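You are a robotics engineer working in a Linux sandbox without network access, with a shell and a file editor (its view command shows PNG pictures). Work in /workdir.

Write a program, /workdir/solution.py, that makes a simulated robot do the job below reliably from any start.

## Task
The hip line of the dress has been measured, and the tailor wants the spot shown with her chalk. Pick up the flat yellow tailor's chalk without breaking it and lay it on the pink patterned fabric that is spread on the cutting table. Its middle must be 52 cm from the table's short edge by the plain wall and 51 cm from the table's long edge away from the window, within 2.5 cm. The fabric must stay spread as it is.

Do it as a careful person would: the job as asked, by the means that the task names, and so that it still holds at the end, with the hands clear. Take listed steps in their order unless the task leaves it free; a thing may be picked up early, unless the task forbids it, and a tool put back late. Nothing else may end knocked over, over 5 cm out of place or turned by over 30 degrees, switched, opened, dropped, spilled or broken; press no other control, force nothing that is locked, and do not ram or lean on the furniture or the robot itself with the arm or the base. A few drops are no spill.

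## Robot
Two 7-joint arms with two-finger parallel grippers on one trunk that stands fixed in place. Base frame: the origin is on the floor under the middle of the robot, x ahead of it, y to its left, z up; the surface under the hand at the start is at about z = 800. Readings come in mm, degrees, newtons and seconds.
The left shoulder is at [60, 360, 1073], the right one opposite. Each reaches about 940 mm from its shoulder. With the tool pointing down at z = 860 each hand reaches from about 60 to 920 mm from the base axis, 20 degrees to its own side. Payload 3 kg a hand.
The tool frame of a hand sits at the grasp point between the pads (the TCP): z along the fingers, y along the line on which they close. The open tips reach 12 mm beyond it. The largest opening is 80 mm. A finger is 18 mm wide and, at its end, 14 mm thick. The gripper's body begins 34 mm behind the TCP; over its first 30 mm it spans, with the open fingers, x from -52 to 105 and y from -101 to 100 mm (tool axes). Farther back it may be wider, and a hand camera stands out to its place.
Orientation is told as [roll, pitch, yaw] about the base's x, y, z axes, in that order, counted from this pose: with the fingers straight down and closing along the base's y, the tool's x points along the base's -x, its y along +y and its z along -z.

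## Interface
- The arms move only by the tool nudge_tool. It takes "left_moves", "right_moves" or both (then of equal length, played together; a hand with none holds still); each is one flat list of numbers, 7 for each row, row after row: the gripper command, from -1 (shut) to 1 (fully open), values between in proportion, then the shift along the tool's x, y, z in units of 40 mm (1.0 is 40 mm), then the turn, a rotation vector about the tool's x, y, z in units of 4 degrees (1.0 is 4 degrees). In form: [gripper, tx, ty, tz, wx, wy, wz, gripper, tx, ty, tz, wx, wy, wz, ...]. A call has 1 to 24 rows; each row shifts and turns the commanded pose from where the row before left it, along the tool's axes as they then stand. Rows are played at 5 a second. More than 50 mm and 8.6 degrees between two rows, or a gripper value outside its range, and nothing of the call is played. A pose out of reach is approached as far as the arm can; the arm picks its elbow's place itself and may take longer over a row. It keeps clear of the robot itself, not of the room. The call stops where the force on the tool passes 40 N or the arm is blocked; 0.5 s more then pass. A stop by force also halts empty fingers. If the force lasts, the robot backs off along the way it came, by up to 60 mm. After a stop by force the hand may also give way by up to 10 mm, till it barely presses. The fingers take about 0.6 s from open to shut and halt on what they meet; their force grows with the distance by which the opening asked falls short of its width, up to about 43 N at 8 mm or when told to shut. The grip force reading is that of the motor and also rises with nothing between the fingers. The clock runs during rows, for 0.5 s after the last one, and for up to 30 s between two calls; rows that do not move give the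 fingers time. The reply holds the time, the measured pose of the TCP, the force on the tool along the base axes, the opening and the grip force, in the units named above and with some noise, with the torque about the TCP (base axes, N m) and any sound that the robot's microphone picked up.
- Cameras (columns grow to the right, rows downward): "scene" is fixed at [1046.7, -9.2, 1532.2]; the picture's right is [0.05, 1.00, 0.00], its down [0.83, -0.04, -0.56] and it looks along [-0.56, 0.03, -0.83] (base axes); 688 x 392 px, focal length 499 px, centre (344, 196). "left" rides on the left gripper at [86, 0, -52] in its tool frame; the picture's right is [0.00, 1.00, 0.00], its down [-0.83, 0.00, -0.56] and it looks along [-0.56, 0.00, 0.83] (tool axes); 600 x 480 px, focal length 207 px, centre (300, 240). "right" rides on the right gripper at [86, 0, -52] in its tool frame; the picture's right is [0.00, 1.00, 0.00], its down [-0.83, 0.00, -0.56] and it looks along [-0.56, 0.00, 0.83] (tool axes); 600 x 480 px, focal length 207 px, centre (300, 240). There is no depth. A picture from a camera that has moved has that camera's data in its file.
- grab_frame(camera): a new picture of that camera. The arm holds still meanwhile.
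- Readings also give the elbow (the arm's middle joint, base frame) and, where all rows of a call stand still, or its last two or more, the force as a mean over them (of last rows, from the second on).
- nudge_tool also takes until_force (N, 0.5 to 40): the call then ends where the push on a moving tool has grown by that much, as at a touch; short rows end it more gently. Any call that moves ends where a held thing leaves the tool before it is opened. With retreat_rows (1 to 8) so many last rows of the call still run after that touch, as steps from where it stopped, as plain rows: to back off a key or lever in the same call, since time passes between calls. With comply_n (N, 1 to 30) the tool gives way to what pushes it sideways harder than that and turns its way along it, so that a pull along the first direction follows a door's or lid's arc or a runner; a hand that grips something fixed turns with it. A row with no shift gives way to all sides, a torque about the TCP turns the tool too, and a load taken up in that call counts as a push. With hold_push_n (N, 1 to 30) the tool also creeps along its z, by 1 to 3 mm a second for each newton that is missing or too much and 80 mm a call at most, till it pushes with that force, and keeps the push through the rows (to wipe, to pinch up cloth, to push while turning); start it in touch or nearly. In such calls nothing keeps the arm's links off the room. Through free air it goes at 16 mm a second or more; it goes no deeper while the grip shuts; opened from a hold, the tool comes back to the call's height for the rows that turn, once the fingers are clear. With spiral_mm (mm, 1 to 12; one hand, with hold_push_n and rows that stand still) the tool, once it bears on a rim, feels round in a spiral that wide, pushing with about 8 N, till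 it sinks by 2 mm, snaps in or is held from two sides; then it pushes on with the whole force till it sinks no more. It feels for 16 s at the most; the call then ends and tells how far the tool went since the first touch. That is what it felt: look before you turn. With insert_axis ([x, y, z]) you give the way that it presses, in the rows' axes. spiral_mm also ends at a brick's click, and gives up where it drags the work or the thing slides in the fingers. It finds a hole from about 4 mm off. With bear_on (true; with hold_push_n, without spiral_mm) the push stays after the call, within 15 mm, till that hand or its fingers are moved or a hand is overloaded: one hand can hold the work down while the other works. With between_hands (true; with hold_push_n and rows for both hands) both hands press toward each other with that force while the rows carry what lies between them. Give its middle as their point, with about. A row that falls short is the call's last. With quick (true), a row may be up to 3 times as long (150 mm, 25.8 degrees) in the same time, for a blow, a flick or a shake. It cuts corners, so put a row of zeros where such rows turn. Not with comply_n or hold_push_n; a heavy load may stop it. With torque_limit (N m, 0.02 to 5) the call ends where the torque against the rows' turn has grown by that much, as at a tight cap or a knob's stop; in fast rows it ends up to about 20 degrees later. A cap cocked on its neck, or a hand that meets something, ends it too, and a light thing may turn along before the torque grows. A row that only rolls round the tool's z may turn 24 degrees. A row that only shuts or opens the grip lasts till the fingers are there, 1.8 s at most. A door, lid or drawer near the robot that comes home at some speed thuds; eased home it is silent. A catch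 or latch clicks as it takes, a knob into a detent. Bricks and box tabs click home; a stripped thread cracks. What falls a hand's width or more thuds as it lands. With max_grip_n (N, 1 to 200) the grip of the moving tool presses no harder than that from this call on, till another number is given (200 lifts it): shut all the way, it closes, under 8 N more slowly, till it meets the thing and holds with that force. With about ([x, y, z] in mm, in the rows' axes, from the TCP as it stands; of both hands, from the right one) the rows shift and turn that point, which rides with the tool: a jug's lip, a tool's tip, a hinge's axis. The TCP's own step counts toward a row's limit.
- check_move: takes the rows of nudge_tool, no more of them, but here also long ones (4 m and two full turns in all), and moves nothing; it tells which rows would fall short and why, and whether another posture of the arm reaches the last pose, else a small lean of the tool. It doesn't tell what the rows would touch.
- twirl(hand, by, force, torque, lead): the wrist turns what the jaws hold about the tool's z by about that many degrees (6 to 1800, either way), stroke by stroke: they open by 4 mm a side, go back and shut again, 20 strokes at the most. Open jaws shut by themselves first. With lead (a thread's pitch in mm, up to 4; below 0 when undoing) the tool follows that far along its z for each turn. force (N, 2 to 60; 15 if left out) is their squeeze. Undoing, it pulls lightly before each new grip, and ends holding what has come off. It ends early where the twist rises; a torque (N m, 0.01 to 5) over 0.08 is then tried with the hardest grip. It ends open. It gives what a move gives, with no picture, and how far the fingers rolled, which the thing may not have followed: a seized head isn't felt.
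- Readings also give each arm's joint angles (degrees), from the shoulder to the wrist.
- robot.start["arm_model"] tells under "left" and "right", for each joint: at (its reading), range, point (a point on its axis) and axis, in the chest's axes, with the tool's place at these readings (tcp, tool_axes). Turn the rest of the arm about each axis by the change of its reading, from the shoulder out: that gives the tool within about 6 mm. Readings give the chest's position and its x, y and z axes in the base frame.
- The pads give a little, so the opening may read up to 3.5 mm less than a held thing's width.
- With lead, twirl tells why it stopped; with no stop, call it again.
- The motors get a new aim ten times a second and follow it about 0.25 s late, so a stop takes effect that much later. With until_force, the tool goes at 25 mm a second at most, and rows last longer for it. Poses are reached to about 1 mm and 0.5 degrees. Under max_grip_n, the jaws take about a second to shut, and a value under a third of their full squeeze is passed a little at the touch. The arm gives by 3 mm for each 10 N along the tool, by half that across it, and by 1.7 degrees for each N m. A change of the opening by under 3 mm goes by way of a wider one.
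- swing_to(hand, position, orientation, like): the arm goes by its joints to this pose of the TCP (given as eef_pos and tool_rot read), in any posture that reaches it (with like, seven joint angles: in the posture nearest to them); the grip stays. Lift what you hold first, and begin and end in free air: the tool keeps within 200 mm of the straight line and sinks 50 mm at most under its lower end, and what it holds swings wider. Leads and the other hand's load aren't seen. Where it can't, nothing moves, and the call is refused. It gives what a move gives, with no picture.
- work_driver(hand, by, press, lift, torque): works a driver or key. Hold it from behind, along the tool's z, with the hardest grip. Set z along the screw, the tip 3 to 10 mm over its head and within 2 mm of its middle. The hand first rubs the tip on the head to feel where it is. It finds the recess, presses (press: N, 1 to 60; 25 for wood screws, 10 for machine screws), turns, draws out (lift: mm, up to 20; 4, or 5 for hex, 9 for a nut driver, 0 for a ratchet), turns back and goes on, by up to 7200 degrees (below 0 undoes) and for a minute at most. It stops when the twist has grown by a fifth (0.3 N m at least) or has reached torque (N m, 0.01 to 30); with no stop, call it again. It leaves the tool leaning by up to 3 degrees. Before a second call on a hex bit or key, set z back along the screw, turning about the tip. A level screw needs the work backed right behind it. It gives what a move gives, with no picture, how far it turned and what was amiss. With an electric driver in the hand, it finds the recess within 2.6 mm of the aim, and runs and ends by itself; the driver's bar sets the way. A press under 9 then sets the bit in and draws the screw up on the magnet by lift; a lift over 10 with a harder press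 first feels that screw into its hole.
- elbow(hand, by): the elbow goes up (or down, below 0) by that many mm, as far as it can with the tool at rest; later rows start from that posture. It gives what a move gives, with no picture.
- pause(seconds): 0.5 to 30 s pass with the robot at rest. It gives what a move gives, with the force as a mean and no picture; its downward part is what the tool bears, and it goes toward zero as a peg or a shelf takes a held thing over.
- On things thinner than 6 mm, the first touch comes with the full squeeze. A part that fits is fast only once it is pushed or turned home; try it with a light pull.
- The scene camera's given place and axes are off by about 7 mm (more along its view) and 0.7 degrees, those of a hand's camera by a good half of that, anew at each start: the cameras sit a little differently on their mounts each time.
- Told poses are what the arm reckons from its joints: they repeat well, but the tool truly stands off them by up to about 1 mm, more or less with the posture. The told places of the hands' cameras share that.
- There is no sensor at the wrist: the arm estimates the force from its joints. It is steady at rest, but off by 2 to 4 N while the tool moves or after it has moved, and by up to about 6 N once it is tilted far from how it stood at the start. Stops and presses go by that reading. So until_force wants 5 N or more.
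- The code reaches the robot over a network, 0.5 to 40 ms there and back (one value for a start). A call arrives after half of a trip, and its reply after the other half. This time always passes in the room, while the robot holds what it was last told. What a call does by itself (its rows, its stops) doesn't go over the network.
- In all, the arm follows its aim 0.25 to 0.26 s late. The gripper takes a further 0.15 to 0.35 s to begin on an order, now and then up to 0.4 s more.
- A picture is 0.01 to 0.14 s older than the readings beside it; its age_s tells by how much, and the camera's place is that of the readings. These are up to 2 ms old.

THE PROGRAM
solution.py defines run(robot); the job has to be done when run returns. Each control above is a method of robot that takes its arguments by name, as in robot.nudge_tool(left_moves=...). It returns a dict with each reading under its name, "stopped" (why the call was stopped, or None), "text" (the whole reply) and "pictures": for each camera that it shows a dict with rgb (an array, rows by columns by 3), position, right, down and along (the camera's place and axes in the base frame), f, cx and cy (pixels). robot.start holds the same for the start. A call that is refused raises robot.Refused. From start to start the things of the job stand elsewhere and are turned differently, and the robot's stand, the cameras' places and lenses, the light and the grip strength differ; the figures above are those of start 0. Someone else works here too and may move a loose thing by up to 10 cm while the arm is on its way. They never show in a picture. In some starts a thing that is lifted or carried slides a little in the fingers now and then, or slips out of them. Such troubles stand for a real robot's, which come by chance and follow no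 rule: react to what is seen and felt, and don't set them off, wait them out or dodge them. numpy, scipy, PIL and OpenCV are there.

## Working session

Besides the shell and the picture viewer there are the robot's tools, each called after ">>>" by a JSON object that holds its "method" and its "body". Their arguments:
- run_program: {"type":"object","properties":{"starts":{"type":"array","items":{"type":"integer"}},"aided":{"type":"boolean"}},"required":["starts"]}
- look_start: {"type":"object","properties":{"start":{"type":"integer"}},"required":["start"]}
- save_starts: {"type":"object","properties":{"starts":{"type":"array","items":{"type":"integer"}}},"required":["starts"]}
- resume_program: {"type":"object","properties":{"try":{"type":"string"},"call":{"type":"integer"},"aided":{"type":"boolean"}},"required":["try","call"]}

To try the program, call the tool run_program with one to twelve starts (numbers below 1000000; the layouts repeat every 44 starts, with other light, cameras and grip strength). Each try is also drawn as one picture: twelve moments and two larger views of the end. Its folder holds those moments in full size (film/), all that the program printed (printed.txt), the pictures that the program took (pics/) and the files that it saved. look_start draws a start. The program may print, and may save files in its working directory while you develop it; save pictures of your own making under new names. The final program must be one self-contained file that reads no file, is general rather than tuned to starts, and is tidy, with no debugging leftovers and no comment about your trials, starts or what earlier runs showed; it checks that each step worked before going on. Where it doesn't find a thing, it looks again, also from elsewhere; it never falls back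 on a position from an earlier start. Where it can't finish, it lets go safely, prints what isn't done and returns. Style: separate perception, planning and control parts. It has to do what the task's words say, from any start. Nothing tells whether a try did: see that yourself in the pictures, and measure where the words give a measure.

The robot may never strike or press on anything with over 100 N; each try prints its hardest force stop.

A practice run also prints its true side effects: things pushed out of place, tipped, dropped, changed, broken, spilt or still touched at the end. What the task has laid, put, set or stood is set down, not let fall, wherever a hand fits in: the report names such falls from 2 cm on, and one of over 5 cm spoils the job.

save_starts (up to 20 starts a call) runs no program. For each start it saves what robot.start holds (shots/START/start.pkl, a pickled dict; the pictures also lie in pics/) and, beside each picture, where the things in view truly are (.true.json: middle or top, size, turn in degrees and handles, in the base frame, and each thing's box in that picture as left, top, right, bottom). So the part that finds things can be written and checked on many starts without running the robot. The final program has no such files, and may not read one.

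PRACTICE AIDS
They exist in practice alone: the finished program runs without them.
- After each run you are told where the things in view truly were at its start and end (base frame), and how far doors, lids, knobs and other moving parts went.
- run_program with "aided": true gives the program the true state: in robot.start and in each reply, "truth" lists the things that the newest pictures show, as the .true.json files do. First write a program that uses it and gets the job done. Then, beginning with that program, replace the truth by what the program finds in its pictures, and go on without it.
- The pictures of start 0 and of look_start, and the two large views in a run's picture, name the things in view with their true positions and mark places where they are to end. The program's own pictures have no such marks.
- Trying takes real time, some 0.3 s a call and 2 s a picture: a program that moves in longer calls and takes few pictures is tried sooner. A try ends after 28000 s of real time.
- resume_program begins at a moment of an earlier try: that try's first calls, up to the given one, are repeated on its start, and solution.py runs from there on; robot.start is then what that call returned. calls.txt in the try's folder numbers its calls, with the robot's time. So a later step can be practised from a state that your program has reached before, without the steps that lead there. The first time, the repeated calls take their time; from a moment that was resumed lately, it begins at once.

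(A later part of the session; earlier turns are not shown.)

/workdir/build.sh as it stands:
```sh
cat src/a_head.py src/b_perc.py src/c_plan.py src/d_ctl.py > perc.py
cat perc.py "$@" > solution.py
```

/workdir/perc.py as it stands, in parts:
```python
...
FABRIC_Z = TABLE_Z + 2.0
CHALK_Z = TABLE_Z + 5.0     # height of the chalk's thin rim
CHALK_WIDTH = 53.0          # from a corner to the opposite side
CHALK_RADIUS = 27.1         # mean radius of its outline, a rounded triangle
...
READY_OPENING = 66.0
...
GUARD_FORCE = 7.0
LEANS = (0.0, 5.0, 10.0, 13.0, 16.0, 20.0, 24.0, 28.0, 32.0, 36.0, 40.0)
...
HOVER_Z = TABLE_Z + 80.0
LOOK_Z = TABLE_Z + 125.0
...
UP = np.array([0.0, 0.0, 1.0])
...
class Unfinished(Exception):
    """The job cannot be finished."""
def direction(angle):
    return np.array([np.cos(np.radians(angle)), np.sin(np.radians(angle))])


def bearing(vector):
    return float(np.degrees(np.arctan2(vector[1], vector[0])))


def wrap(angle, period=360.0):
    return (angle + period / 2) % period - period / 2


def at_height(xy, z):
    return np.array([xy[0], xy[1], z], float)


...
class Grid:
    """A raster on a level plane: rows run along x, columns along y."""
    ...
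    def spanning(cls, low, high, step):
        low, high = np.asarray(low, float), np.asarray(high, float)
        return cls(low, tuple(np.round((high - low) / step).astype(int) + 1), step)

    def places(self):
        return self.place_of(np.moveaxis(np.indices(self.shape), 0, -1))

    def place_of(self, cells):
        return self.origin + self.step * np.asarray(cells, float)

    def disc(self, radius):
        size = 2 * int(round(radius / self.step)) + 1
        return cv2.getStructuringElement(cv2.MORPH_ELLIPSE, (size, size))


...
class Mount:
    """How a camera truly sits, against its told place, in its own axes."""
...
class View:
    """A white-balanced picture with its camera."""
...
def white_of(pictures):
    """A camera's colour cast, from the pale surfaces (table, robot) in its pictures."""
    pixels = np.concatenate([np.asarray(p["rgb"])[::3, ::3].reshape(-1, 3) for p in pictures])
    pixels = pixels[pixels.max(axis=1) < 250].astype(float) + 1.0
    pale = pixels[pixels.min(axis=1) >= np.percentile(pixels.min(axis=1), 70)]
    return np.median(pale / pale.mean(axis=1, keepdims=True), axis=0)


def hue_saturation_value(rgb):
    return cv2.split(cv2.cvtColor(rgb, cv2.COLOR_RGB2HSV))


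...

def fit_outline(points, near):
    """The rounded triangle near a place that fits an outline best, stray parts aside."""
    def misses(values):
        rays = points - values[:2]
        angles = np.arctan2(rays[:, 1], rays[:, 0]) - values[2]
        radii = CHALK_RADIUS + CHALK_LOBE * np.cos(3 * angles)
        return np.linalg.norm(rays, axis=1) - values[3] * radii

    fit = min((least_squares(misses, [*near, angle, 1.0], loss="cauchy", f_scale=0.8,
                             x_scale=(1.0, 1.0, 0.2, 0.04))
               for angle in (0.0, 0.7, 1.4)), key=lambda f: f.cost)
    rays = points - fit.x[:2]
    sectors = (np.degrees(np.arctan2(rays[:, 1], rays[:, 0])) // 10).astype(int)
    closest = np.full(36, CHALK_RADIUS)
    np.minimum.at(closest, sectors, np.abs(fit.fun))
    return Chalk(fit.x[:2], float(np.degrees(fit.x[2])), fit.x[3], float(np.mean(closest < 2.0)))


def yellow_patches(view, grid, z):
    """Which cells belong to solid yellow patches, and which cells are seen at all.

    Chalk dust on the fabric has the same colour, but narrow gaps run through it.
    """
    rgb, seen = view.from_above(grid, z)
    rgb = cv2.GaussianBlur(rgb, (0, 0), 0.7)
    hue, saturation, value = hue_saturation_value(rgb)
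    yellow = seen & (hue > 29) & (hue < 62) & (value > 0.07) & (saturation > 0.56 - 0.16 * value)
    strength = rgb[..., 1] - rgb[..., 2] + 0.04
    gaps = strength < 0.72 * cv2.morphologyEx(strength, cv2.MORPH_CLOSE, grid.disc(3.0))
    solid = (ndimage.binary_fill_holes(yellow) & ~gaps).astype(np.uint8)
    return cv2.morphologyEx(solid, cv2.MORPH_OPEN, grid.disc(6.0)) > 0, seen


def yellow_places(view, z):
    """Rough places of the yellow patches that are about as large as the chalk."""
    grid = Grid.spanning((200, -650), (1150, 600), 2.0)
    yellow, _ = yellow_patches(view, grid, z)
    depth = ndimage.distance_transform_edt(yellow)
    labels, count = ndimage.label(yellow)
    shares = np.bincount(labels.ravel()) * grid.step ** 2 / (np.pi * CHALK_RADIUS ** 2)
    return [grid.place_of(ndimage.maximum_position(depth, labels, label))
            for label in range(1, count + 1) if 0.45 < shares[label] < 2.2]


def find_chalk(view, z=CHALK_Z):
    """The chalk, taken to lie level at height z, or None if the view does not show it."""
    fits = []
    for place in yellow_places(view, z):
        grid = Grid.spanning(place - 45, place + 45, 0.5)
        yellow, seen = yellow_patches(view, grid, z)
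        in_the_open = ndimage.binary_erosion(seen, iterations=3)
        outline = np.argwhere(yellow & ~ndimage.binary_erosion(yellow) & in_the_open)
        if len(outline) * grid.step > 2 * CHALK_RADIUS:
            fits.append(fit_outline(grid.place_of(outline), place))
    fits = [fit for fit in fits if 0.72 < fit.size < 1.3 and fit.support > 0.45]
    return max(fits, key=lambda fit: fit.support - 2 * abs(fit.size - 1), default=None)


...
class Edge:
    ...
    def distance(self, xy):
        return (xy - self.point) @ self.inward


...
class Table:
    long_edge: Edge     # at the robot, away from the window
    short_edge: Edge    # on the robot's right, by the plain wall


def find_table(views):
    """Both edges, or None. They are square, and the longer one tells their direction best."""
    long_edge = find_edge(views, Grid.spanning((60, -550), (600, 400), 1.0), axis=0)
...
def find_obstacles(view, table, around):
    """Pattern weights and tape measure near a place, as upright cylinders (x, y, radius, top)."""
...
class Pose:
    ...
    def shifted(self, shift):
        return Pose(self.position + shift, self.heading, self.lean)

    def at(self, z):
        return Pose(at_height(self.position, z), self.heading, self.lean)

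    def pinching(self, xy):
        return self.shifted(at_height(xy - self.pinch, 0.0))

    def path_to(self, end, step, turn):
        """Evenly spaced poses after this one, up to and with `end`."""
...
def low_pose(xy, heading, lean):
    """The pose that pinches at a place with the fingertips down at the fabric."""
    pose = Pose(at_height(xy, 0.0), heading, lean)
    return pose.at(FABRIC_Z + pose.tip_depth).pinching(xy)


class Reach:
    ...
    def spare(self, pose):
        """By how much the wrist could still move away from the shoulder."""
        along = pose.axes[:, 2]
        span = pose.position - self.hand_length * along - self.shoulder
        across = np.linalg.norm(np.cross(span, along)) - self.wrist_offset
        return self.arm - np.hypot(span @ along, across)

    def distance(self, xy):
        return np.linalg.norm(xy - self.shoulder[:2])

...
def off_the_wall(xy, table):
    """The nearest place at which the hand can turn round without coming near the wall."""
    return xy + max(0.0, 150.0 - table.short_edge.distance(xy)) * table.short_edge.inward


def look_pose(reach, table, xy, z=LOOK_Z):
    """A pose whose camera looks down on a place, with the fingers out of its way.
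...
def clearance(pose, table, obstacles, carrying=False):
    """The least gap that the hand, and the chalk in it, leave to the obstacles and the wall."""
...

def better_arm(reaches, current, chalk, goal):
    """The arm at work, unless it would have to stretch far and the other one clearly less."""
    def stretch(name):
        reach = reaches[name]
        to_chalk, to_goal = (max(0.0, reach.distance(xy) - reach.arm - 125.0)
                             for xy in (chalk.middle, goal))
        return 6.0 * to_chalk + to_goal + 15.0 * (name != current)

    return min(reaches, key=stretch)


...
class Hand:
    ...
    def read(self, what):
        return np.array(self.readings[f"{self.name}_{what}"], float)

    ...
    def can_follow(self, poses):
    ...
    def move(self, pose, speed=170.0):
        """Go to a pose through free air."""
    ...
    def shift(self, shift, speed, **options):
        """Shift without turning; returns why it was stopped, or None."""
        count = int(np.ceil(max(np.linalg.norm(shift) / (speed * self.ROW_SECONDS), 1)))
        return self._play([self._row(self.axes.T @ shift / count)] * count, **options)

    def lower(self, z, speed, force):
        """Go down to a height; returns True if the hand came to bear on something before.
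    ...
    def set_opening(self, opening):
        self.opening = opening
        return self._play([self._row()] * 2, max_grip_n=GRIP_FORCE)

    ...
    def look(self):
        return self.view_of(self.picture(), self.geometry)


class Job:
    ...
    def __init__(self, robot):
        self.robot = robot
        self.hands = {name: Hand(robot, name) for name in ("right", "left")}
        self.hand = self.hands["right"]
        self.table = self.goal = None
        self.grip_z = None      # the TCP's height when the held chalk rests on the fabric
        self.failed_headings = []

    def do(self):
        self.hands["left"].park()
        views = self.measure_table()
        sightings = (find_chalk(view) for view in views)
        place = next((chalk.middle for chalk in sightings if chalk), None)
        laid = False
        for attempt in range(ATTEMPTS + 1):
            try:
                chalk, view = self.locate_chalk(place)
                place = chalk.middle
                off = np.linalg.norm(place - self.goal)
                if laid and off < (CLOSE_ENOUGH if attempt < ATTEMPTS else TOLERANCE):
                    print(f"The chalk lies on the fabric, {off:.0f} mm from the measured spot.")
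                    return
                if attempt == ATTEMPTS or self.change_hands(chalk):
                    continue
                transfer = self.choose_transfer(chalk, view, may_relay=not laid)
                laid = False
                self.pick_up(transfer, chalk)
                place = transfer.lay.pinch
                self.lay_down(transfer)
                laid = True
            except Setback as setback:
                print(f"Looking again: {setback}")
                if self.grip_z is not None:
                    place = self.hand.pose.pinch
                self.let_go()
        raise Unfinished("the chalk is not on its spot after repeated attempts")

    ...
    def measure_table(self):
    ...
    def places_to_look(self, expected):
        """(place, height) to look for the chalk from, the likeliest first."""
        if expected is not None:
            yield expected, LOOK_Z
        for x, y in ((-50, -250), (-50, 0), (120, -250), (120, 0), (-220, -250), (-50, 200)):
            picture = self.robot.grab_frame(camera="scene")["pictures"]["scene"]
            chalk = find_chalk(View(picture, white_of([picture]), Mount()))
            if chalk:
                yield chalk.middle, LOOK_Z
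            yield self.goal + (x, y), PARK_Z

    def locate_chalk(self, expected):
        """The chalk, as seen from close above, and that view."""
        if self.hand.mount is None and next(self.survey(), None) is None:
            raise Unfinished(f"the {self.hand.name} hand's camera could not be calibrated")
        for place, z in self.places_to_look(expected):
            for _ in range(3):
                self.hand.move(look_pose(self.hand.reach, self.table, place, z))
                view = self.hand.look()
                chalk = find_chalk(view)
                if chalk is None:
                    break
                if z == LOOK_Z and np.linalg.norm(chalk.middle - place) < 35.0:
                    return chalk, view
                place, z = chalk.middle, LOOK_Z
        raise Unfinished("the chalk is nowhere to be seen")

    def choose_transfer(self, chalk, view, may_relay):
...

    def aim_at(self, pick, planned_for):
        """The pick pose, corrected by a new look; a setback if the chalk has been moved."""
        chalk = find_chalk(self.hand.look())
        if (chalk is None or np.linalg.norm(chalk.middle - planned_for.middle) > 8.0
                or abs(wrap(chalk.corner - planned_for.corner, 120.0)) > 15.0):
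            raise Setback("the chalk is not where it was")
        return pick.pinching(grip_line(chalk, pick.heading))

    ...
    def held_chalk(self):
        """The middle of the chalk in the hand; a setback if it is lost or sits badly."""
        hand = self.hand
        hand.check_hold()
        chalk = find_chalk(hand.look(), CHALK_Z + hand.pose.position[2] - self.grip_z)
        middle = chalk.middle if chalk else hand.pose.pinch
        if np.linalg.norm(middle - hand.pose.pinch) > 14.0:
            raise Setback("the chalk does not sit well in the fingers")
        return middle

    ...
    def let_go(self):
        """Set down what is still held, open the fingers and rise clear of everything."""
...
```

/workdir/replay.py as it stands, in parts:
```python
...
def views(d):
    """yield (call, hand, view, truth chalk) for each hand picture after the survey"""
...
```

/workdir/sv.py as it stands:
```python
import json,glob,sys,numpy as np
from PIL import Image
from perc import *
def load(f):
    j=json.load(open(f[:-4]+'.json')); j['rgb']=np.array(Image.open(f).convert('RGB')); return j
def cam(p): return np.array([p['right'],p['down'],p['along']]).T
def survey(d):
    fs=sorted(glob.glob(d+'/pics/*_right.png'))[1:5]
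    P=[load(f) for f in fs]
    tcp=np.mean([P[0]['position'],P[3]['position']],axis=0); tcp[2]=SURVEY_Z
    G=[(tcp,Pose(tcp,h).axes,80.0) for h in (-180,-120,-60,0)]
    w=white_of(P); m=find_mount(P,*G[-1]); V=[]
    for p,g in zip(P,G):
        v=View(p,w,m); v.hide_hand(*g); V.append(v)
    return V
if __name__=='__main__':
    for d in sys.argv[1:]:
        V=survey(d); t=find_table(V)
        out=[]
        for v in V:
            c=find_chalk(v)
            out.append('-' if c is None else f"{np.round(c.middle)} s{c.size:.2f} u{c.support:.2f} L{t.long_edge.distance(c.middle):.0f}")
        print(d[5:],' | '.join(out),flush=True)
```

View /workdir/runs/020_start4410/film.png

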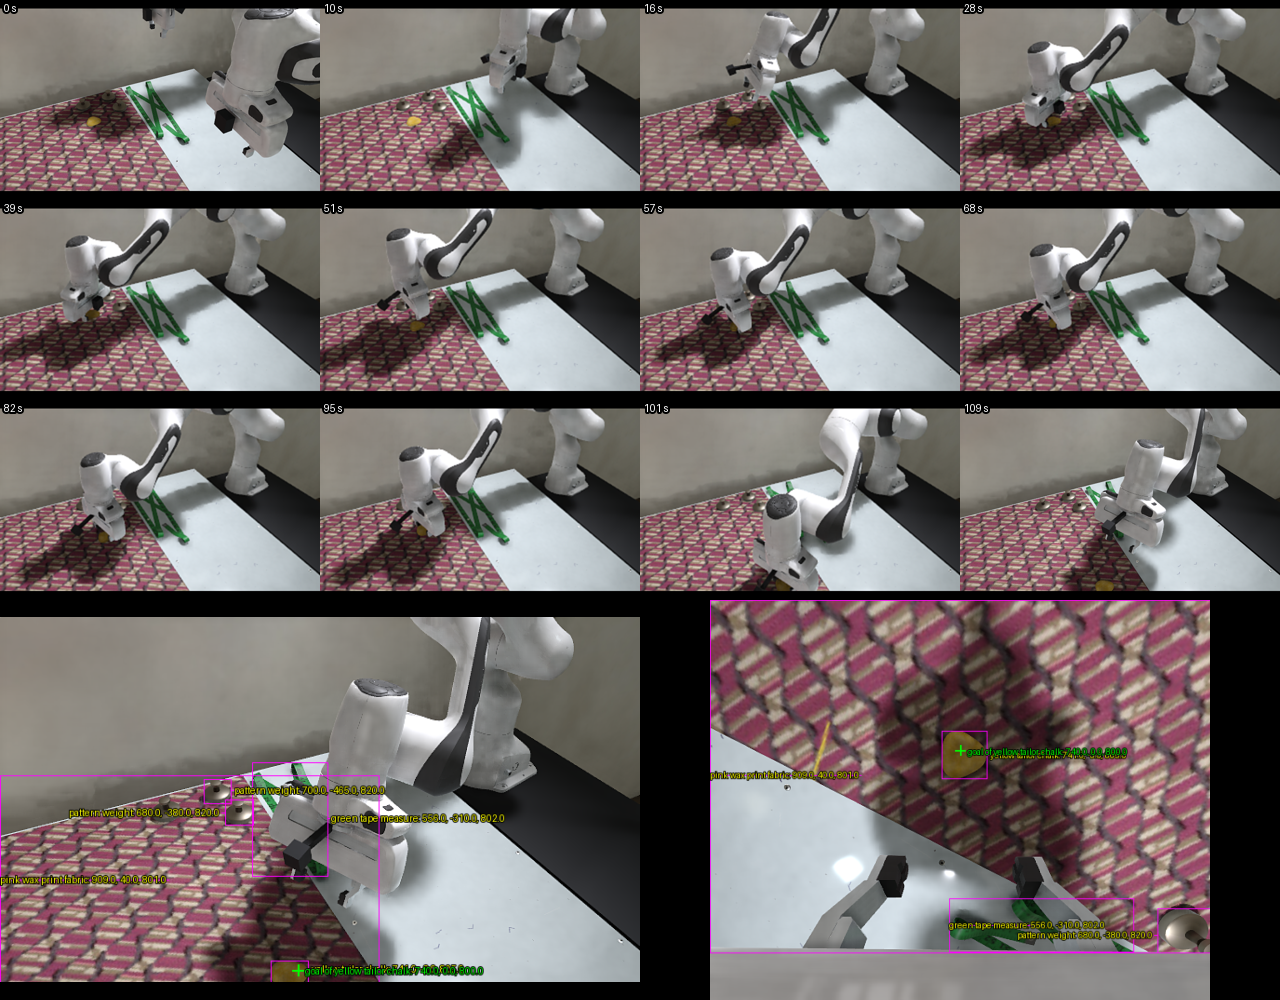

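```bash
cd /workdir && for d in 012_start12 016_start17; do echo == $d; cat runs/$d/printed.txt | cut -c1-200; ls runs/$d; done; grep -h "Looking again\|Trying again" runs/0{09,1[0-6]}*/printed.txt | sort | uniq -c; sed -n 20,60p runs/016_start17/trace.txt | cut -c1-220
```

```text
== 012_start12
The spot is at x = 741, y = -2 mm.
DBG min elbow y -353.0 
Traceback (most recent call last):
  File "solution.py", line 914, in run
    try: EXTRA(W())
         ~~~~~^^^^^
  File "solution.py", line 929, in EXTRA
    chalk,view=job.locate_chalk(place); tr=job.choose_transfer(chalk,view,False); l0=legs
               ~~~~~~~~~~~~~~~~^^^^^^^
  File "solution.py", line 797, in locate_chalk
    raise Unfinished("the chalk is nowhere to be seen")
<run_path>.Unfinished: the chalk is nowhere to be seen
calls.txt
film
film.png
log.pkl
pics
printed.txt
solution.py
trace.txt
== 016_start17
table 4 [692.9  48.8]
table 8 [692.2  49.8]
table 12 [692.6  49.5]
The spot is at x = 693, y = 50 mm.
Not done: the chalk has not been laid on its spot (the chalk is nowhere to be seen).
DBG min elbow y -353.1 
calls.txt
film
film.png
log.pkl
pics
printed.txt
solution.py
trace.txt
      1 Looking again: stopped in row 16 (right hand): the held thing left the tool; the commanded pose is now the measured one
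      1 Looking again: stopped in row 17 (right hand): the held thing left the tool; the commanded pose is now the measured one
      1 Looking again: stopped in row 19 (right hand): the held thing left the tool; the commanded pose is now the measured one
      3 Looking again: stopped in row 4 (right hand): the held thing left the tool; the commanded pose is now the measured one
      1 Looking again: stopped in row 7 (right hand): the held thing left the tool; the commanded pose is now the measured one
      1 Looking again: the chalk is not where it was
20 28.5 r 10  [559.3, -216.6, 970.7] [0.0, -0.2, 59.9] F [0.0, -0.3, -0.7] w 80.1 0.1 el -336.1  
21 grab_frame taken ([665.0, -182.0, 805.0], 54.0, 0) None
22 31.0 r 10  [560.3, -216.7, 970.1] [0.0, -0.2, 120.3] F [0.3, -0.2, -0.4] w 80.1 0.0 el -336.1  
23 grab_frame taken ([665.0, -182.0, 805.0], 54.0, 0) None
24 33.6 r 10  [559.5, -215.7, 970.0] [0.2, 0.3, 179.8] F [1.0, 0.3, -1.2] w 80.1 0.0 el -335.9  
25 grab_frame taken ([665.0, -182.0, 805.0], 54.0, 0) None
26 grab_frame taken ([665.0, -182.0, 805.0], 54.0, 0) None
27 38.8 r 6  [609.8, -210.6, 1040.3] [0.1, 24.8, -164.9] F [0.6, -0.9, 0.9] w 80.1 0.1 el -339.1  
28 grab_frame taken ([665.0, -182.0, 805.0], 54.0, 0) None
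29 grab_frame taken ([665.0, -182.0, 805.0], 54.0, 0) None
30 41.0 r 8  [576.3, 3.7, 1040.5] [-0.4, 25.0, -145.0] F [0.6, -0.5, 0.3] w 80.1 0.1 el -304.0  
31 grab_frame taken ([665.0, -182.0, 805.0], 54.0, 0) 802.0
32 grab_frame taken ([665.0, -182.0, 805.0], 54.0, 0) 802.0
33 43.5 r 9  [735.0, -217.0, 1040.5] [0.2, 24.9, -167.7] F [1.0, -1.6, 1.5] w 80.1 0.0 el -340.9  
34 grab_frame taken ([665.0, -182.0, 805.0], 54.0, 0) 802.0
35 grab_frame taken ([665.0, -182.0, 805.0], 54.0, 0) 802.0
36 45.7 r 8  [742.8, 12.1, 1039.6] [0.2, 25.1, -151.6] F [0.4, -0.6, 2.0] w 80.1 0.0 el -274.2  
37 grab_frame taken ([665.0, -182.0, 805.0], 54.0, 0) 802.0
38 grab_frame taken ([665.0, -182.0, 805.0], 54.0, 0) 802.0
39 48.0 r 8  [591.9, -155.3, 1039.6] [0.0, 25.1, -158.7] F [1.3, -0.8, 0.4] w 80.1 0.1 el -330.9  
40 grab_frame taken ([665.0, -182.0, 805.0], 54.0, 0) 802.0
41 grab_frame taken ([665.0, -182.0, 805.0], 54.0, 0) 802.0
42 51.1 r 12  [587.7, 191.6, 1040.7] [-0.2, 24.8, -134.1] F [0.0, 0.2, 1.9] w 80.1 0.0 el -229.9  
43 grab_frame taken ([665.0, -182.0, 805.0], 54.0, 0) 802.0
```

View /workdir/runs/016_start17/film.png

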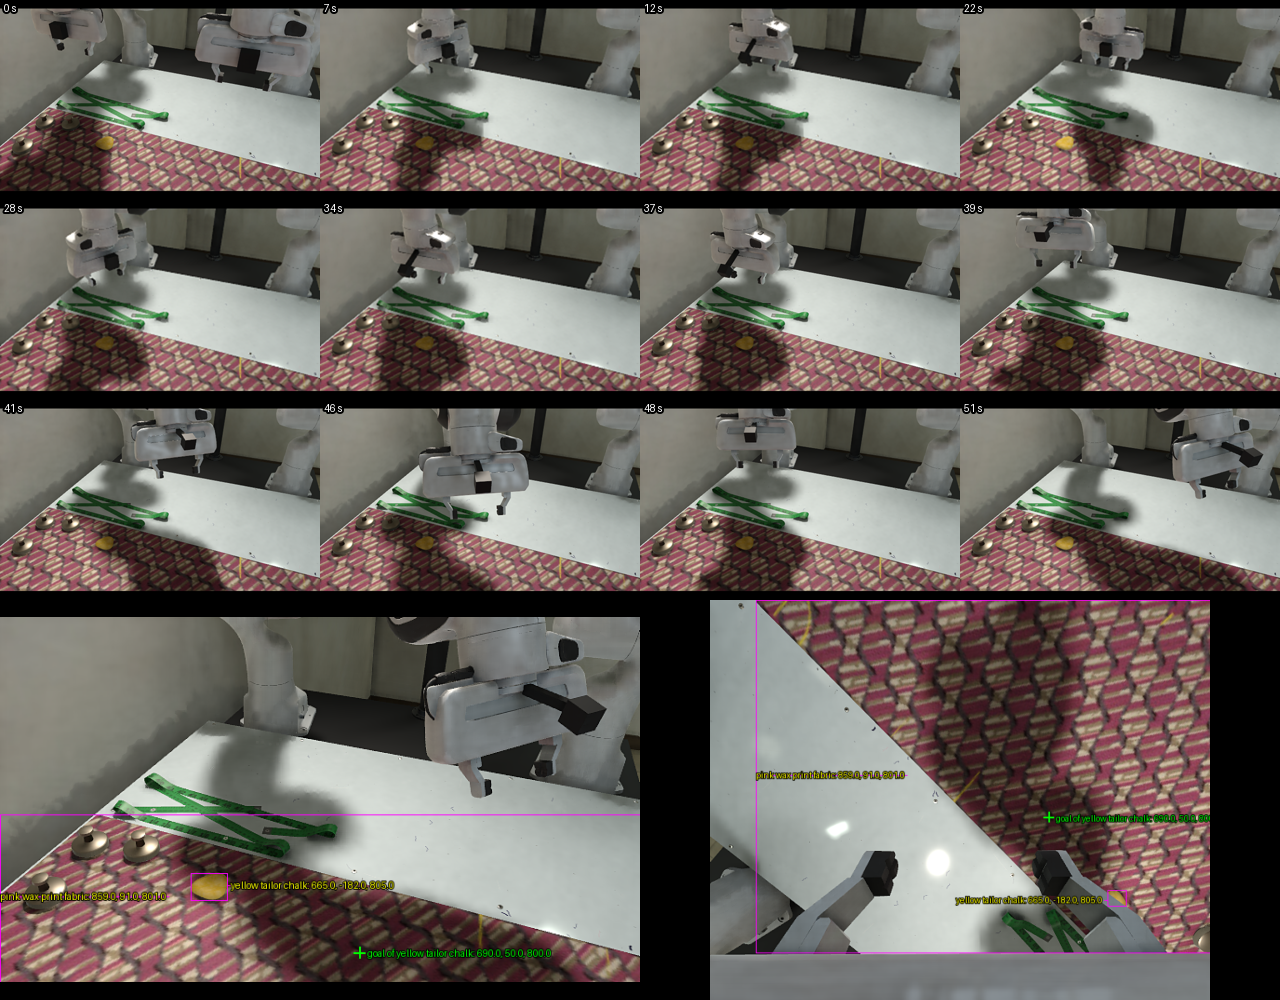

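View /workdir/runs/012_start12/film.png

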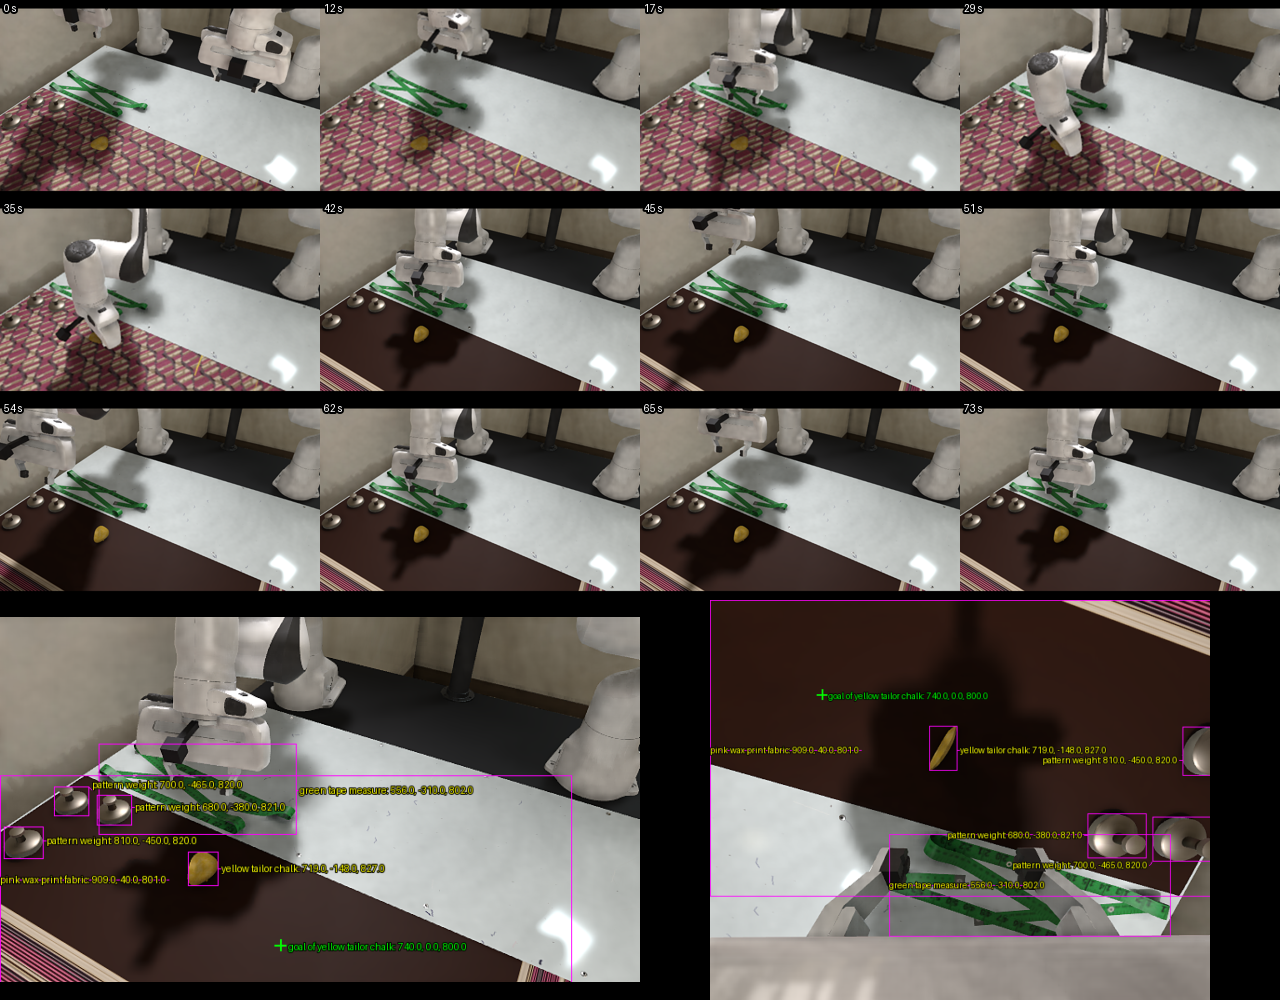

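```bash
cd /workdir && tail -45 runs/012_start12/trace.txt | cut -c1-220; tail -30 runs/016_start17/solution.py
```

```text
24 grab_frame taken ([739.0, -136.0, 805.0], 69.0, 0) 802.0
25 33.7 r 2  [738.1, -136.4, 814.4] [0.0, -0.1, 158.2] F [-0.2, 0.4, 0.5] w 51.8 23.8 el -252.0  
26 35.4 r 6  [737.6, -136.3, 846.4] [0.0, -0.1, 158.2] F [0.6, 0.2, 0.3] w 51.8 24.5 el -255.9  
27 grab_frame taken ([739.0, -137.0, 837.0], 69.0, 0) 802.0
28 36.9 r 3  [721.3, -132.1, 847.2] [0.0, 0.0, 167.5] F [0.6, -1.2, 0.3] w 46.0 0.0 el -259.0 row 3 (right hand): the held thing left the tool; the comma 
29 38.0 r 2  [721.4, -132.1, 847.2] [0.0, 0.0, 167.5] F [0.7, -1.2, 0.4] w 66.0 0.1 el -259.0  
30 39.5 r 5  [721.0, -132.7, 904.6] [0.0, 0.0, 167.5] F [1.2, -0.9, 0.0] w 66.0 0.0 el -267.1  
31 41.5 r 7  [646.0, -158.1, 925.2] [0.1, 25.2, -160.6] F [-0.5, 0.7, 0.5] w 66.0 0.0 el -308.9  
32 grab_frame taken ([719.0, -148.0, 827.0], -107.0, 102) 802.0
33 grab_frame taken ([719.0, -148.0, 827.0], -107.0, 102) 802.0
34 43.0 r 3  [610.3, -212.4, 925.1] [-0.3, 24.7, -165.5] F [0.2, 0.7, 0.3] w 66.0 0.0 el -327.1  
35 grab_frame taken ([719.0, -148.0, 827.0], -107.0, 102) 802.0
36 44.6 r 5  [621.5, -264.0, 1040.5] [0.1, 25.2, -170.3] F [-1.2, -0.5, -0.2] w 66.0 0.1 el -349.2  
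37 grab_frame taken ([719.0, -148.0, 827.0], -107.0, 102) None
38 grab_frame taken ([719.0, -148.0, 827.0], -107.0, 102) None
39 46.4 r 5  [610.3, -213.0, 924.9] [0.2, 24.9, -165.0] F [-1.1, -0.7, -0.3] w 66.0 0.1 el -323.1  
40 grab_frame taken ([719.0, -148.0, 827.0], -107.0, 102) 802.0
41 48.6 r 8  [621.6, -41.1, 1040.2] [0.0, 25.2, -150.6] F [-0.9, 0.4, 1.0] w 66.0 0.1 el -300.9  
42 grab_frame taken ([719.0, -148.0, 827.0], -107.0, 102) 802.0
43 50.7 r 7  [648.5, -175.2, 924.8] [-0.3, 25.0, -162.5] F [-0.4, -0.5, 0.6] w 66.0 0.0 el -311.0  
44 grab_frame taken ([719.0, -148.0, 827.0], -107.0, 102) 802.0
45 grab_frame taken ([719.0, -148.0, 827.0], -107.0, 102) 802.0
46 52.1 r 3  [611.2, -213.2, 925.2] [0.2, 25.1, -165.0] F [-0.1, 0.4, 0.1] w 66.0 0.1 el -324.0  
47 grab_frame taken ([719.0, -148.0, 827.0], -107.0, 102) 802.0
48 54.3 r 8  [782.3, -262.3, 1039.3] [-0.2, 24.9, -172.3] F [-0.1, -0.1, 0.3] w 66.0 0.1 el -329.9  
49 grab_frame taken ([719.0, -148.0, 827.0], -107.0, 102) 802.0
50 grab_frame taken ([719.0, -148.0, 827.0], -107.0, 102) 802.0
51 56.7 r 8  [611.4, -214.7, 925.3] [0.3, 25.2, -165.2] F [0.0, -0.7, -0.1] w 66.0 0.0 el -325.7  
52 grab_frame taken ([719.0, -148.0, 827.0], -107.0, 102) 802.0
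53 59.3 r 10  [788.0, -34.1, 1038.5] [-0.2, 24.7, -156.0] F [0.3, -0.1, 0.3] w 66.0 0.0 el -265.9  
54 grab_frame taken ([719.0, -148.0, 827.0], -107.0, 102) 802.0
55 61.8 r 9  [634.5, -186.7, 925.7] [-0.1, 24.9, -163.3] F [-0.6, 0.5, 0.3] w 66.0 0.0 el -316.9  
56 grab_frame taken ([719.0, -148.0, 827.0], -107.0, 102) 802.0
57 grab_frame taken ([719.0, -148.0, 827.0], -107.0, 102) 802.0
58 63.1 r 3  [611.3, -212.9, 924.5] [-0.2, 25.3, -165.1] F [0.0, 0.1, 0.0] w 66.0 0.0 el -326.0  
59 grab_frame taken ([719.0, -148.0, 827.0], -107.0, 102) 802.0
60 64.8 r 5  [614.9, -230.3, 1039.8] [0.4, 25.1, -166.7] F [0.2, 0.2, -0.2] w 66.0 0.0 el -344.2  
61 grab_frame taken ([719.0, -148.0, 827.0], -107.0, 102) None
62 grab_frame taken ([719.0, -148.0, 827.0], -107.0, 102) None
63 66.5 r 5  [610.5, -212.7, 925.2] [0.0, 24.6, -165.1] F [-0.3, -0.6, -0.6] w 66.0 0.1 el -323.0  
64 grab_frame taken ([719.0, -148.0, 827.0], -107.0, 102) 802.0
65 69.7 r 13  [631.3, 145.4, 1040.7] [-0.1, 25.2, -138.7] F [-1.0, 0.5, 0.8] w 66.0 0.1 el -227.0  
66 grab_frame taken ([719.0, -148.0, 827.0], -107.0, 102) 802.0
67 72.8 r 12  [647.6, -188.1, 925.5] [0.2, 25.0, -163.6] F [-0.8, 0.1, -0.9] w 66.0 0.0 el -313.9  
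68 grab_frame taken ([719.0, -148.0, 827.0], -107.0, 102) 802.0
    import pickle,time
    log=[];txt=open('trace.txt','w')
    class W:
        start=robot.start; Refused=robot.Refused
        def __getattr__(s,n):
            def f(**k):
                r=getattr(robot,n)(**k); log.append((n,k,r))
                h='left' if 'left_moves' in k else 'right'
                T={t['name']:t for t in r.get('truth',[])}; c=T.get('yellow tailor chalk'); fb=T.get('pink wax print fabric')
                if n=='nudge_tool':
                    print(len(log),r['t'],h[0],len(k[h+'_moves'])//7,k.get('until_force',''),r[h+'_eef_pos'],r[h+'_tool_rot'],'F',r[h+'_wrist_force'],'w',r[h+'_width'],r[h+'_grip_force'],'el',r[h+'_elbow'][1],(r['stopped'] or '')[11:70].replace('(right hand): the force on the tool',''),r.get('sound',''),file=txt,flush=True)
                else: print(len(log),n,r['text'][:150],c and (c['centre'],c['yaw'],c['tilt']),fb and fb['top_z'],file=txt,flush=True)
                return r
            return f
    try: EXTRA(W())
    finally:
        print('DBG min elbow y',min(r['right_elbow'][1] for n,k,r in log if 'right_elbow' in r),'leant' if any('leant' in r['text'] for n,k,r in log) else '')
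        pickle.dump((robot.start,log),open('log.pkl','wb'))
EXTRA=_run

def EXTRA(robot):
    # force the fallbacks: all three survey places, then the blind search, then a wrong first place
    global find_table,find_chalk
    ft,fc=find_table,find_chalk; n=[0]
    find_table=lambda v: (print('table',len(v),ft(v) and goal_on(ft(v)).round(1)),ft(v) if len(v)>8 else None)[1]
    def blind(v,z=CHALK_Z):
        n[0]+=1
        return None if n[0]<=12+11 else fc(v,z)
    find_chalk=blind
    _run(robot)
```

```bash
cd /workdir && cp solution.py solution_v1_backup.txt && cp -r src src_v1 && python3 - <<'EOF'
import re
def sub(path, old, new):
    s=open(path).read(); assert s.count(old)==1,(path,old,s.count(old)); open(path,'w').write(s.replace(old,new))
P='src/b_perc.py'; C='src/c_plan.py'; D='src/d_ctl.py'
sub(P,'def yellow_patches(view, grid, z):','def yellow_patches(view, grid, z, narrowest=12.0):')
sub(P,'cv2.MORPH_OPEN, grid.disc(6.0)) > 0, seen','cv2.MORPH_OPEN, grid.disc(narrowest / 2)) > 0, seen')
sub(P,'''def yellow_places(view, z):
    """Rough places of the yellow patches that are about as large as the chalk."""
    grid = Grid.spanning((200, -650), (1150, 600), 2.0)
    yellow, _ = yellow_patches(view, grid, z)
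''','''def yellow_places(view, table, z):
    """Rough places of the yellow patches on the table that are about as large as the chalk."""
    grid = Grid.spanning((200, -650), (1150, 600), 2.0)
    yellow = yellow_patches(view, grid, z)[0] & table.includes(grid.places())
''')
sub(P,'''def find_chalk(view, z=CHALK_Z):''','''def find_chalk(view, table, z=CHALK_Z):''')
sub(P,'for place in yellow_places(view, z):','for place in yellow_places(view, table, z):')
sub(P,'''    fits = [fit for fit in fits if 0.72 < fit.size < 1.3 and fit.support > 0.45]
    return max(fits, key=lambda fit: fit.support - 2 * abs(fit.size - 1), default=None)
''','''    return likeliest(fit for fit in fits if 0.72 < fit.size < 1.3 and fit.support > 0.45)


def find_standing_chalk(view, around):
    """(middle, bearing of a face) of the chalk if it stands on its rim near a place, or None."""
    grid = Grid.spanning(around - 120, around + 120, 1.0)
    yellow, _ = yellow_patches(view, grid, FABRIC_Z + CHALK_RADIUS, narrowest=6.0)
    labels, count = ndimage.label(yellow)
    for label in range(1, count + 1):
        points = grid.place_of(np.argwhere(labels == label))
        spreads, axes = np.linalg.eigh(np.cov(points.T))
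        width, length = 4.0 * np.sqrt(np.abs(spreads))
        if abs(length - CHALK_WIDTH) < 12.0 and width < 0.6 * length:
            return points.mean(axis=0), bearing(axes[:, 0])
    return None
''')
sub(P,'''def fit_outline(points, near):''','''def likeliest(sightings):
    """Of several sightings (None where there was none), the one most like the chalk, or None."""
    return max(filter(None, sightings), key=lambda s: s.support - 2 * abs(s.size - 1), default=None)


def fit_outline(points, near):''')
sub(P,'''    short_edge: Edge    # on the robot's right, by the plain wall
''','''    short_edge: Edge    # on the robot's right, by the plain wall

    def includes(self, xy):
        return (self.long_edge.distance(xy) > 0.0) & (self.short_edge.distance(xy) > 0.0)
''')
sub(P,'''def hue_saturation_value(rgb):''','''def scene_view(reply):
    picture = reply["pictures"]["scene"]
    return View(picture, white_of([picture]), Mount())


def hue_saturation_value(rgb):''')

sub(C,'''def better_arm(''','''def tipping_strokes(reach, table, middle, facing, obstacles, goal):
    """(from, to) of the clear strokes by which one open finger tips a standing chalk flat."""
    outward = reach.outward(middle) + reach.side * 80.0
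    heading = outward + wrap(facing + 90.0 - outward, 180.0)
    pushes = sorted((direction(facing), -direction(facing)), key=lambda p: p @ (middle - goal))
    for lean, push in product(LEANS, pushes):
        begin = low_pose(middle, heading, lean).shifted(0.65 * CHALK_WIDTH * UP)
        end = begin.shifted(at_height((READY_OPENING / 2 + CHALK_RADIUS) * push, 0.0))
        if all(reach.spare(pose) > 3.0 and clearance(pose, table, obstacles) > 4.0
               for pose in [begin] + begin.path_to(end, 10.0, 10.0)):
            yield begin, end


def better_arm(''')

sub(D,'''        views = self.measure_table()
        sightings = (find_chalk(view) for view in views)
        place = next((chalk.middle for chalk in sightings if chalk), None)
''','''        views = self.measure_table() + [scene_view(self.robot.start)]
        chalk = likeliest(find_chalk(view, self.table) for view in views)
        place = chalk.middle if chalk else None
''')
sub(D,'''                chalk, view = self.locate_chalk(place)
''','''                expected, place = place, None
                chalk, view = self.locate_chalk(expected)
''')
sub(D,'''            picture = self.robot.grab_frame(camera="scene")["pictures"]["scene"]
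            chalk = find_chalk(View(picture, white_of([picture]), Mount()))
''','''            chalk = find_chalk(scene_view(self.robot.grab_frame(camera="scene")), self.table)
''')
sub(D,'''        """The chalk, as seen from close above, and that view."""
        if self.hand.mount is None and next(self.survey(), None) is None:
            raise Unfinished(f"the {self.hand.name} hand's camera could not be calibrated")
        for place, z in self.places_to_look(expected):
            for _ in range(3):
                self.hand.move(look_pose(self.hand.reach, self.table, place, z))
                view = self.hand.look()
                chalk = find_chalk(view)
                if chalk is None:
                    break
                if z == LOOK_Z and np.linalg.norm(chalk.middle - place) < 35.0:
                    return chalk, view
                place, z = chalk.middle, LOOK_Z
        raise Unfinished("the chalk is nowhere to be seen")
''','''        """The chalk, lying flat and seen from close above, and that view."""
        hand = self.hand
        if hand.mount is None and next(self.survey(), None) is None:
            raise Unfinished(f"the {hand.name} hand's camera could not be calibrated")
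        for place, z in self.places_to_look(expected):
            for _ in range(3):
                pose = look_pose(hand.reach, self.table, place, z)
                if not hand.can_follow([pose]):
                    break
                hand.move(pose)
                view = hand.look()
                chalk = find_chalk(view, self.table)
                if chalk and z == LOOK_Z and np.linalg.norm(chalk.middle - place) < 35.0:
                    return chalk, view
                if chalk:
                    place, z = chalk.middle, LOOK_Z
                elif z != LOOK_Z or not self.tip_flat(view, place):
                    break
        raise Unfinished("the chalk is nowhere to be seen")

    def tip_flat(self, view, place):
        """Ease the chalk over if it has come to stand on its rim; returns whether it was tried."""
        hand = self.hand
        standing = find_standing_chalk(view, place)
        if standing is None:
            return False
        obstacles = find_obstacles(view, self.table, place)
        for begin, end in tipping_strokes(hand.reach, self.table, *standing, obstacles, self.goal):
            if hand.can_follow([begin.at(HOVER_Z), begin, end]):
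                print("The chalk stands on its rim: tipping it flat.")
                self.hover_over(begin)
                if not hand.lower(begin.position[2], 14.0, GUARD_FORCE):
                    hand.shift(end.position - begin.position, 14.0, until_force=GUARD_FORCE)
                self.let_go()
                return True
        return False
''')
sub(D,'chalk = find_chalk(self.hand.look())','chalk = find_chalk(self.hand.look(), self.table)')
sub(D,'chalk = find_chalk(hand.look(), CHALK_Z + hand.pose.position[2] - self.grip_z)','chalk = find_chalk(hand.look(), self.table, CHALK_Z + hand.pose.position[2] - self.grip_z)')
sub(D,'''        hand = self.hand
        if hand.opening != READY_OPENING:
            hand.set_opening(READY_OPENING)
        if self.table.short_edge.distance(pick.pinch) < 150.0:
            hand.move(pick.pinching(off_the_wall(pick.pinch, self.table)).at(HOVER_Z))
        hand.move(pick.at(HOVER_Z))
''','''        hand = self.hand
        self.hover_over(pick)
''')
sub(D,'''    def aim_at(self''','''    def hover_over(self, pose):
        """Bring the ready hand over a low pose; near the wall it turns before it comes close."""
        hand = self.hand
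        if hand.opening != READY_OPENING:
            hand.set_opening(READY_OPENING)
        if self.table.short_edge.distance(pose.pinch) < 150.0:
            hand.move(pose.pinching(off_the_wall(pose.pinch, self.table)).at(HOVER_Z))
        hand.move(pose.at(HOVER_Z))

    def aim_at(self''')
EOF
sh build.sh src/z_debug.py && awk 'length>100' perc.py; sed -i 's/c=find_chalk(v)/c=find_chalk(v,t)/' sv.py && python3 sv.py runs/020_start4414 runs/020_start4413 runs/020_start4418
cat > st.py <<'EOF'
import sys,glob
from replay import *
for d in sys.argv[1:]:
    out=[]
    for c,h,v,t in views(d):
        if abs(h.pose.position[2]-LOOK_Z)>5: continue
        around=h.pose.position[:2]+80*direction(h.pose.heading)
        s=find_standing_chalk(v,around)
        out.append(f"{c}:-" if s is None else f"{c}:{s[0].round()} {s[1]:.0f}")
    print(d,' '.join(out),flush=True)
EOF
python3 st.py runs/01[2-6]*
```

```text
020_start4414 - | - | - | -
020_start4413 [853. -85.] s1.21 u0.81 L574 | - | - | -
020_start4418 [ 758. -291.] s0.98 u0.94 L478 | [ 758. -293.] s0.98 u1.00 L477 | - | -
runs/012_start1 11:- 33:- 54:- 75:- 98:- 120:- 142:- 164:- 190:- 213:- 234:- 259:- 293:- 317:- 340:- 361:- 386:- 407:- 425:-
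runs/012_start12 11:- 32:[ 719. -148.] -107 35:[ 719. -148.] -104 40:[ 719. -148.] -104 44:[ 720. -148.] -106 47:[ 719. -148.] -104 52:[ 719. -148.] -104 56:[ 719. -148.] -106 59:[ 719. -148.] -104 64:[ 719. -148.] -104 68:[ 719. -148.] -106
runs/012_start17 11:- 32:- 60:- 83:- 106:- 129:- 151:- 173:- 197:- 223:- 245:- 265:- 288:- 317:- 338:- 363:- 383:- 404:- 424:-
runs/013_start0 
runs/013_start18 11:- 32:- 56:- 77:- 99:- 120:- 142:-
runs/013_start3 11:-
runs/013_start7 11:- 38:- 59:- 84:- 106:-
runs/014_start1 12:- 52:- 74:- 85:- 96:- 107:- 118:- 129:- 146:- 163:- 180:- 197:- 214:- 231:- 242:- 253:- 270:- 287:- 304:- 321:- 338:- 355:- 372:- 389:- 406:- 417:- 434:- 451:- 468:- 479:- 490:- 507:- 524:- 541:- 558:- 575:- 592:- 609:- 626:- 643:- 660:- 677:- 694:- 711:- 722:- 733:- 744:- 761:- 778:- 795:- 812:- 829:- 846:-
runs/014_start18 12:- 34:- 54:- 72:- 92:- 117:- 145:- 166:- 188:- 208:- 233:- 260:- 285:- 310:- 331:- 356:-
runs/014_start3 12:- 52:- 91:- 130:-
runs/015_start0 12:- 34:- 49:- 74:-
runs/015_start11 11:- 37:-
runs/015_start14 11:- 37:-
runs/015_start3 11:- 37:-
runs/015_start5 11:- 33:- 58:-
runs/015_start6 11:- 37:-
runs/015_start8 11:- 39:-
runs/015_start9 11:- 32:- 57:-
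runs/016_start16 45:- 71:- 83:- 109:-
runs/016_start17 
runs/016_start2 45:- 71:-
```

>>> {"method": "resume_program", "body": {"try": "012_start12", "call": 30, "aided": true}}

```text
start 12: the program crashed; ended at 54 s after 10 calls; force stops 0; side effects: none; picture: runs/021_start12/film.png
truly, at the start (base frame, mm): yellow tailor chalk middle [739.0, -137.0, 805.0], turned 69.0 degrees; cutting table top [835.0, 168.0, 800.0], turned -90.0 degrees; green tape measure middle [556.0, -310.0, 802.0], its own corners [[517.0, -247.0, 800.0], [571.0, -218.0, 800.0], [553.0, -223.0, 800.0], [499.0, -253.0, 800.0]], 97% lying open; pattern weight middle [680.0, -380.0, 821.0], turned -90.0 degrees; pattern weight middle [700.0, -465.0, 820.0], turned -90.0 degrees; pattern weight middle [810.0, -450.0, 820.0], turned -90.0 degrees; pink wax print fabric middle [909.0, 41.0, 801.0], its own corners [[1187.0, -516.0, 800.0], [1187.0, 597.0, 800.0], [1185.0, 597.0, 801.0], [1185.0, -516.0, 801.0]], 50% lying open
truly, at the end (base frame, mm): yellow tailor chalk middle [719.0, -148.0, 827.0], turned -107.0 degrees; cutting table top [835.0, 168.0, 800.0], turned -90.0 degrees; green tape measure middle [556.0, -310.0, 802.0], its own corners [[517.0, -247.0, 800.0], [571.0, -218.0, 800.0], [553.0, -223.0, 800.0], [499.0, -253.0, 800.0]], 97% lying open; pattern weight middle [680.0, -380.0, 821.0], turned -90.0 degrees; pattern weight middle [700.0, -465.0, 820.0], turned -90.0 degrees; curved ruler middle [777.0, 726.0, 801.0], turned -97.0 degrees; pattern weight middle [810.0, -450.0, 820.0], turned -90.0 degrees
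The spot is at x = 741, y = -1 mm.
DBG min elbow y -391.0 
Traceback (most recent call last):
  File "solution.py", line 1006, in run
    try: EXTRA(W())
         ~~~~~^^^^^
  File "solution.py", line 984, in run
    job.do()
    ~~~~~~^^
  File "solution.py", line 771, in do
    views = self.measure_table() + [scene_view(self.robot.start)]
                                    ~~~~~~~~~~^^^^^^^^^^^^^^^^^^
  File "solution.py", line 164, in scene_view
    picture = reply["pictures"]["scene"]
              ~~~~~~~~~~~~~~~~~^^^^^^^^^
KeyError: 'scene'
```

>>> {"method": "run_program", "body": {"starts": [4414], "aided": true}}

```text
start 4414: the program ran to its end; ended at 52 s after 39 calls; force stops 0; side effects: none; picture: runs/022_start4414/film.png
truly, at the start (base frame, mm): yellow tailor chalk middle [782.0, -22.0, 805.0], turned 43.0 degrees; cutting table top [885.0, 218.0, 800.0], turned -90.0 degrees; green tape measure middle [606.0, -260.0, 802.0], its own corners [[567.0, -197.0, 800.0], [621.0, -168.0, 800.0], [603.0, -173.0, 800.0], [549.0, -203.0, 800.0]], 97% lying open; pattern weight middle [730.0, -330.0, 821.0], turned -90.0 degrees; pattern weight middle [750.0, -415.0, 820.0], turned -90.0 degrees; pattern weight middle [860.0, -400.0, 820.0], turned -90.0 degrees
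truly, at the end (base frame, mm): yellow tailor chalk middle [783.0, 49.0, 805.0], turned 60.0 degrees; cutting table top [885.0, 218.0, 800.0], turned -90.0 degrees; pink wax print fabric middle [959.0, 90.0, 801.0], its own corners [[1237.0, -466.0, 800.0], [1237.0, 647.0, 800.0], [1234.0, 647.0, 801.0], [1235.0, -466.0, 801.0]], 50% lying open; green tape measure middle [606.0, -260.0, 802.0], its own corners [[567.0, -197.0, 800.0], [621.0, -168.0, 800.0], [603.0, -173.0, 800.0], [549.0, -203.0, 800.0]], 97% lying open; pattern weight middle [730.0, -330.0, 821.0], turned -90.0 degrees; clothes brush middle [390.0, 805.0, 816.0], turned -78.0 degrees; pattern weight middle [860.0, -400.0, 820.0], turned -90.0 degrees
The spot is at x = 784, y = 50 mm.
The chalk lies on the fabric, 6 mm from the measured spot.
DBG min elbow y -355.0
```

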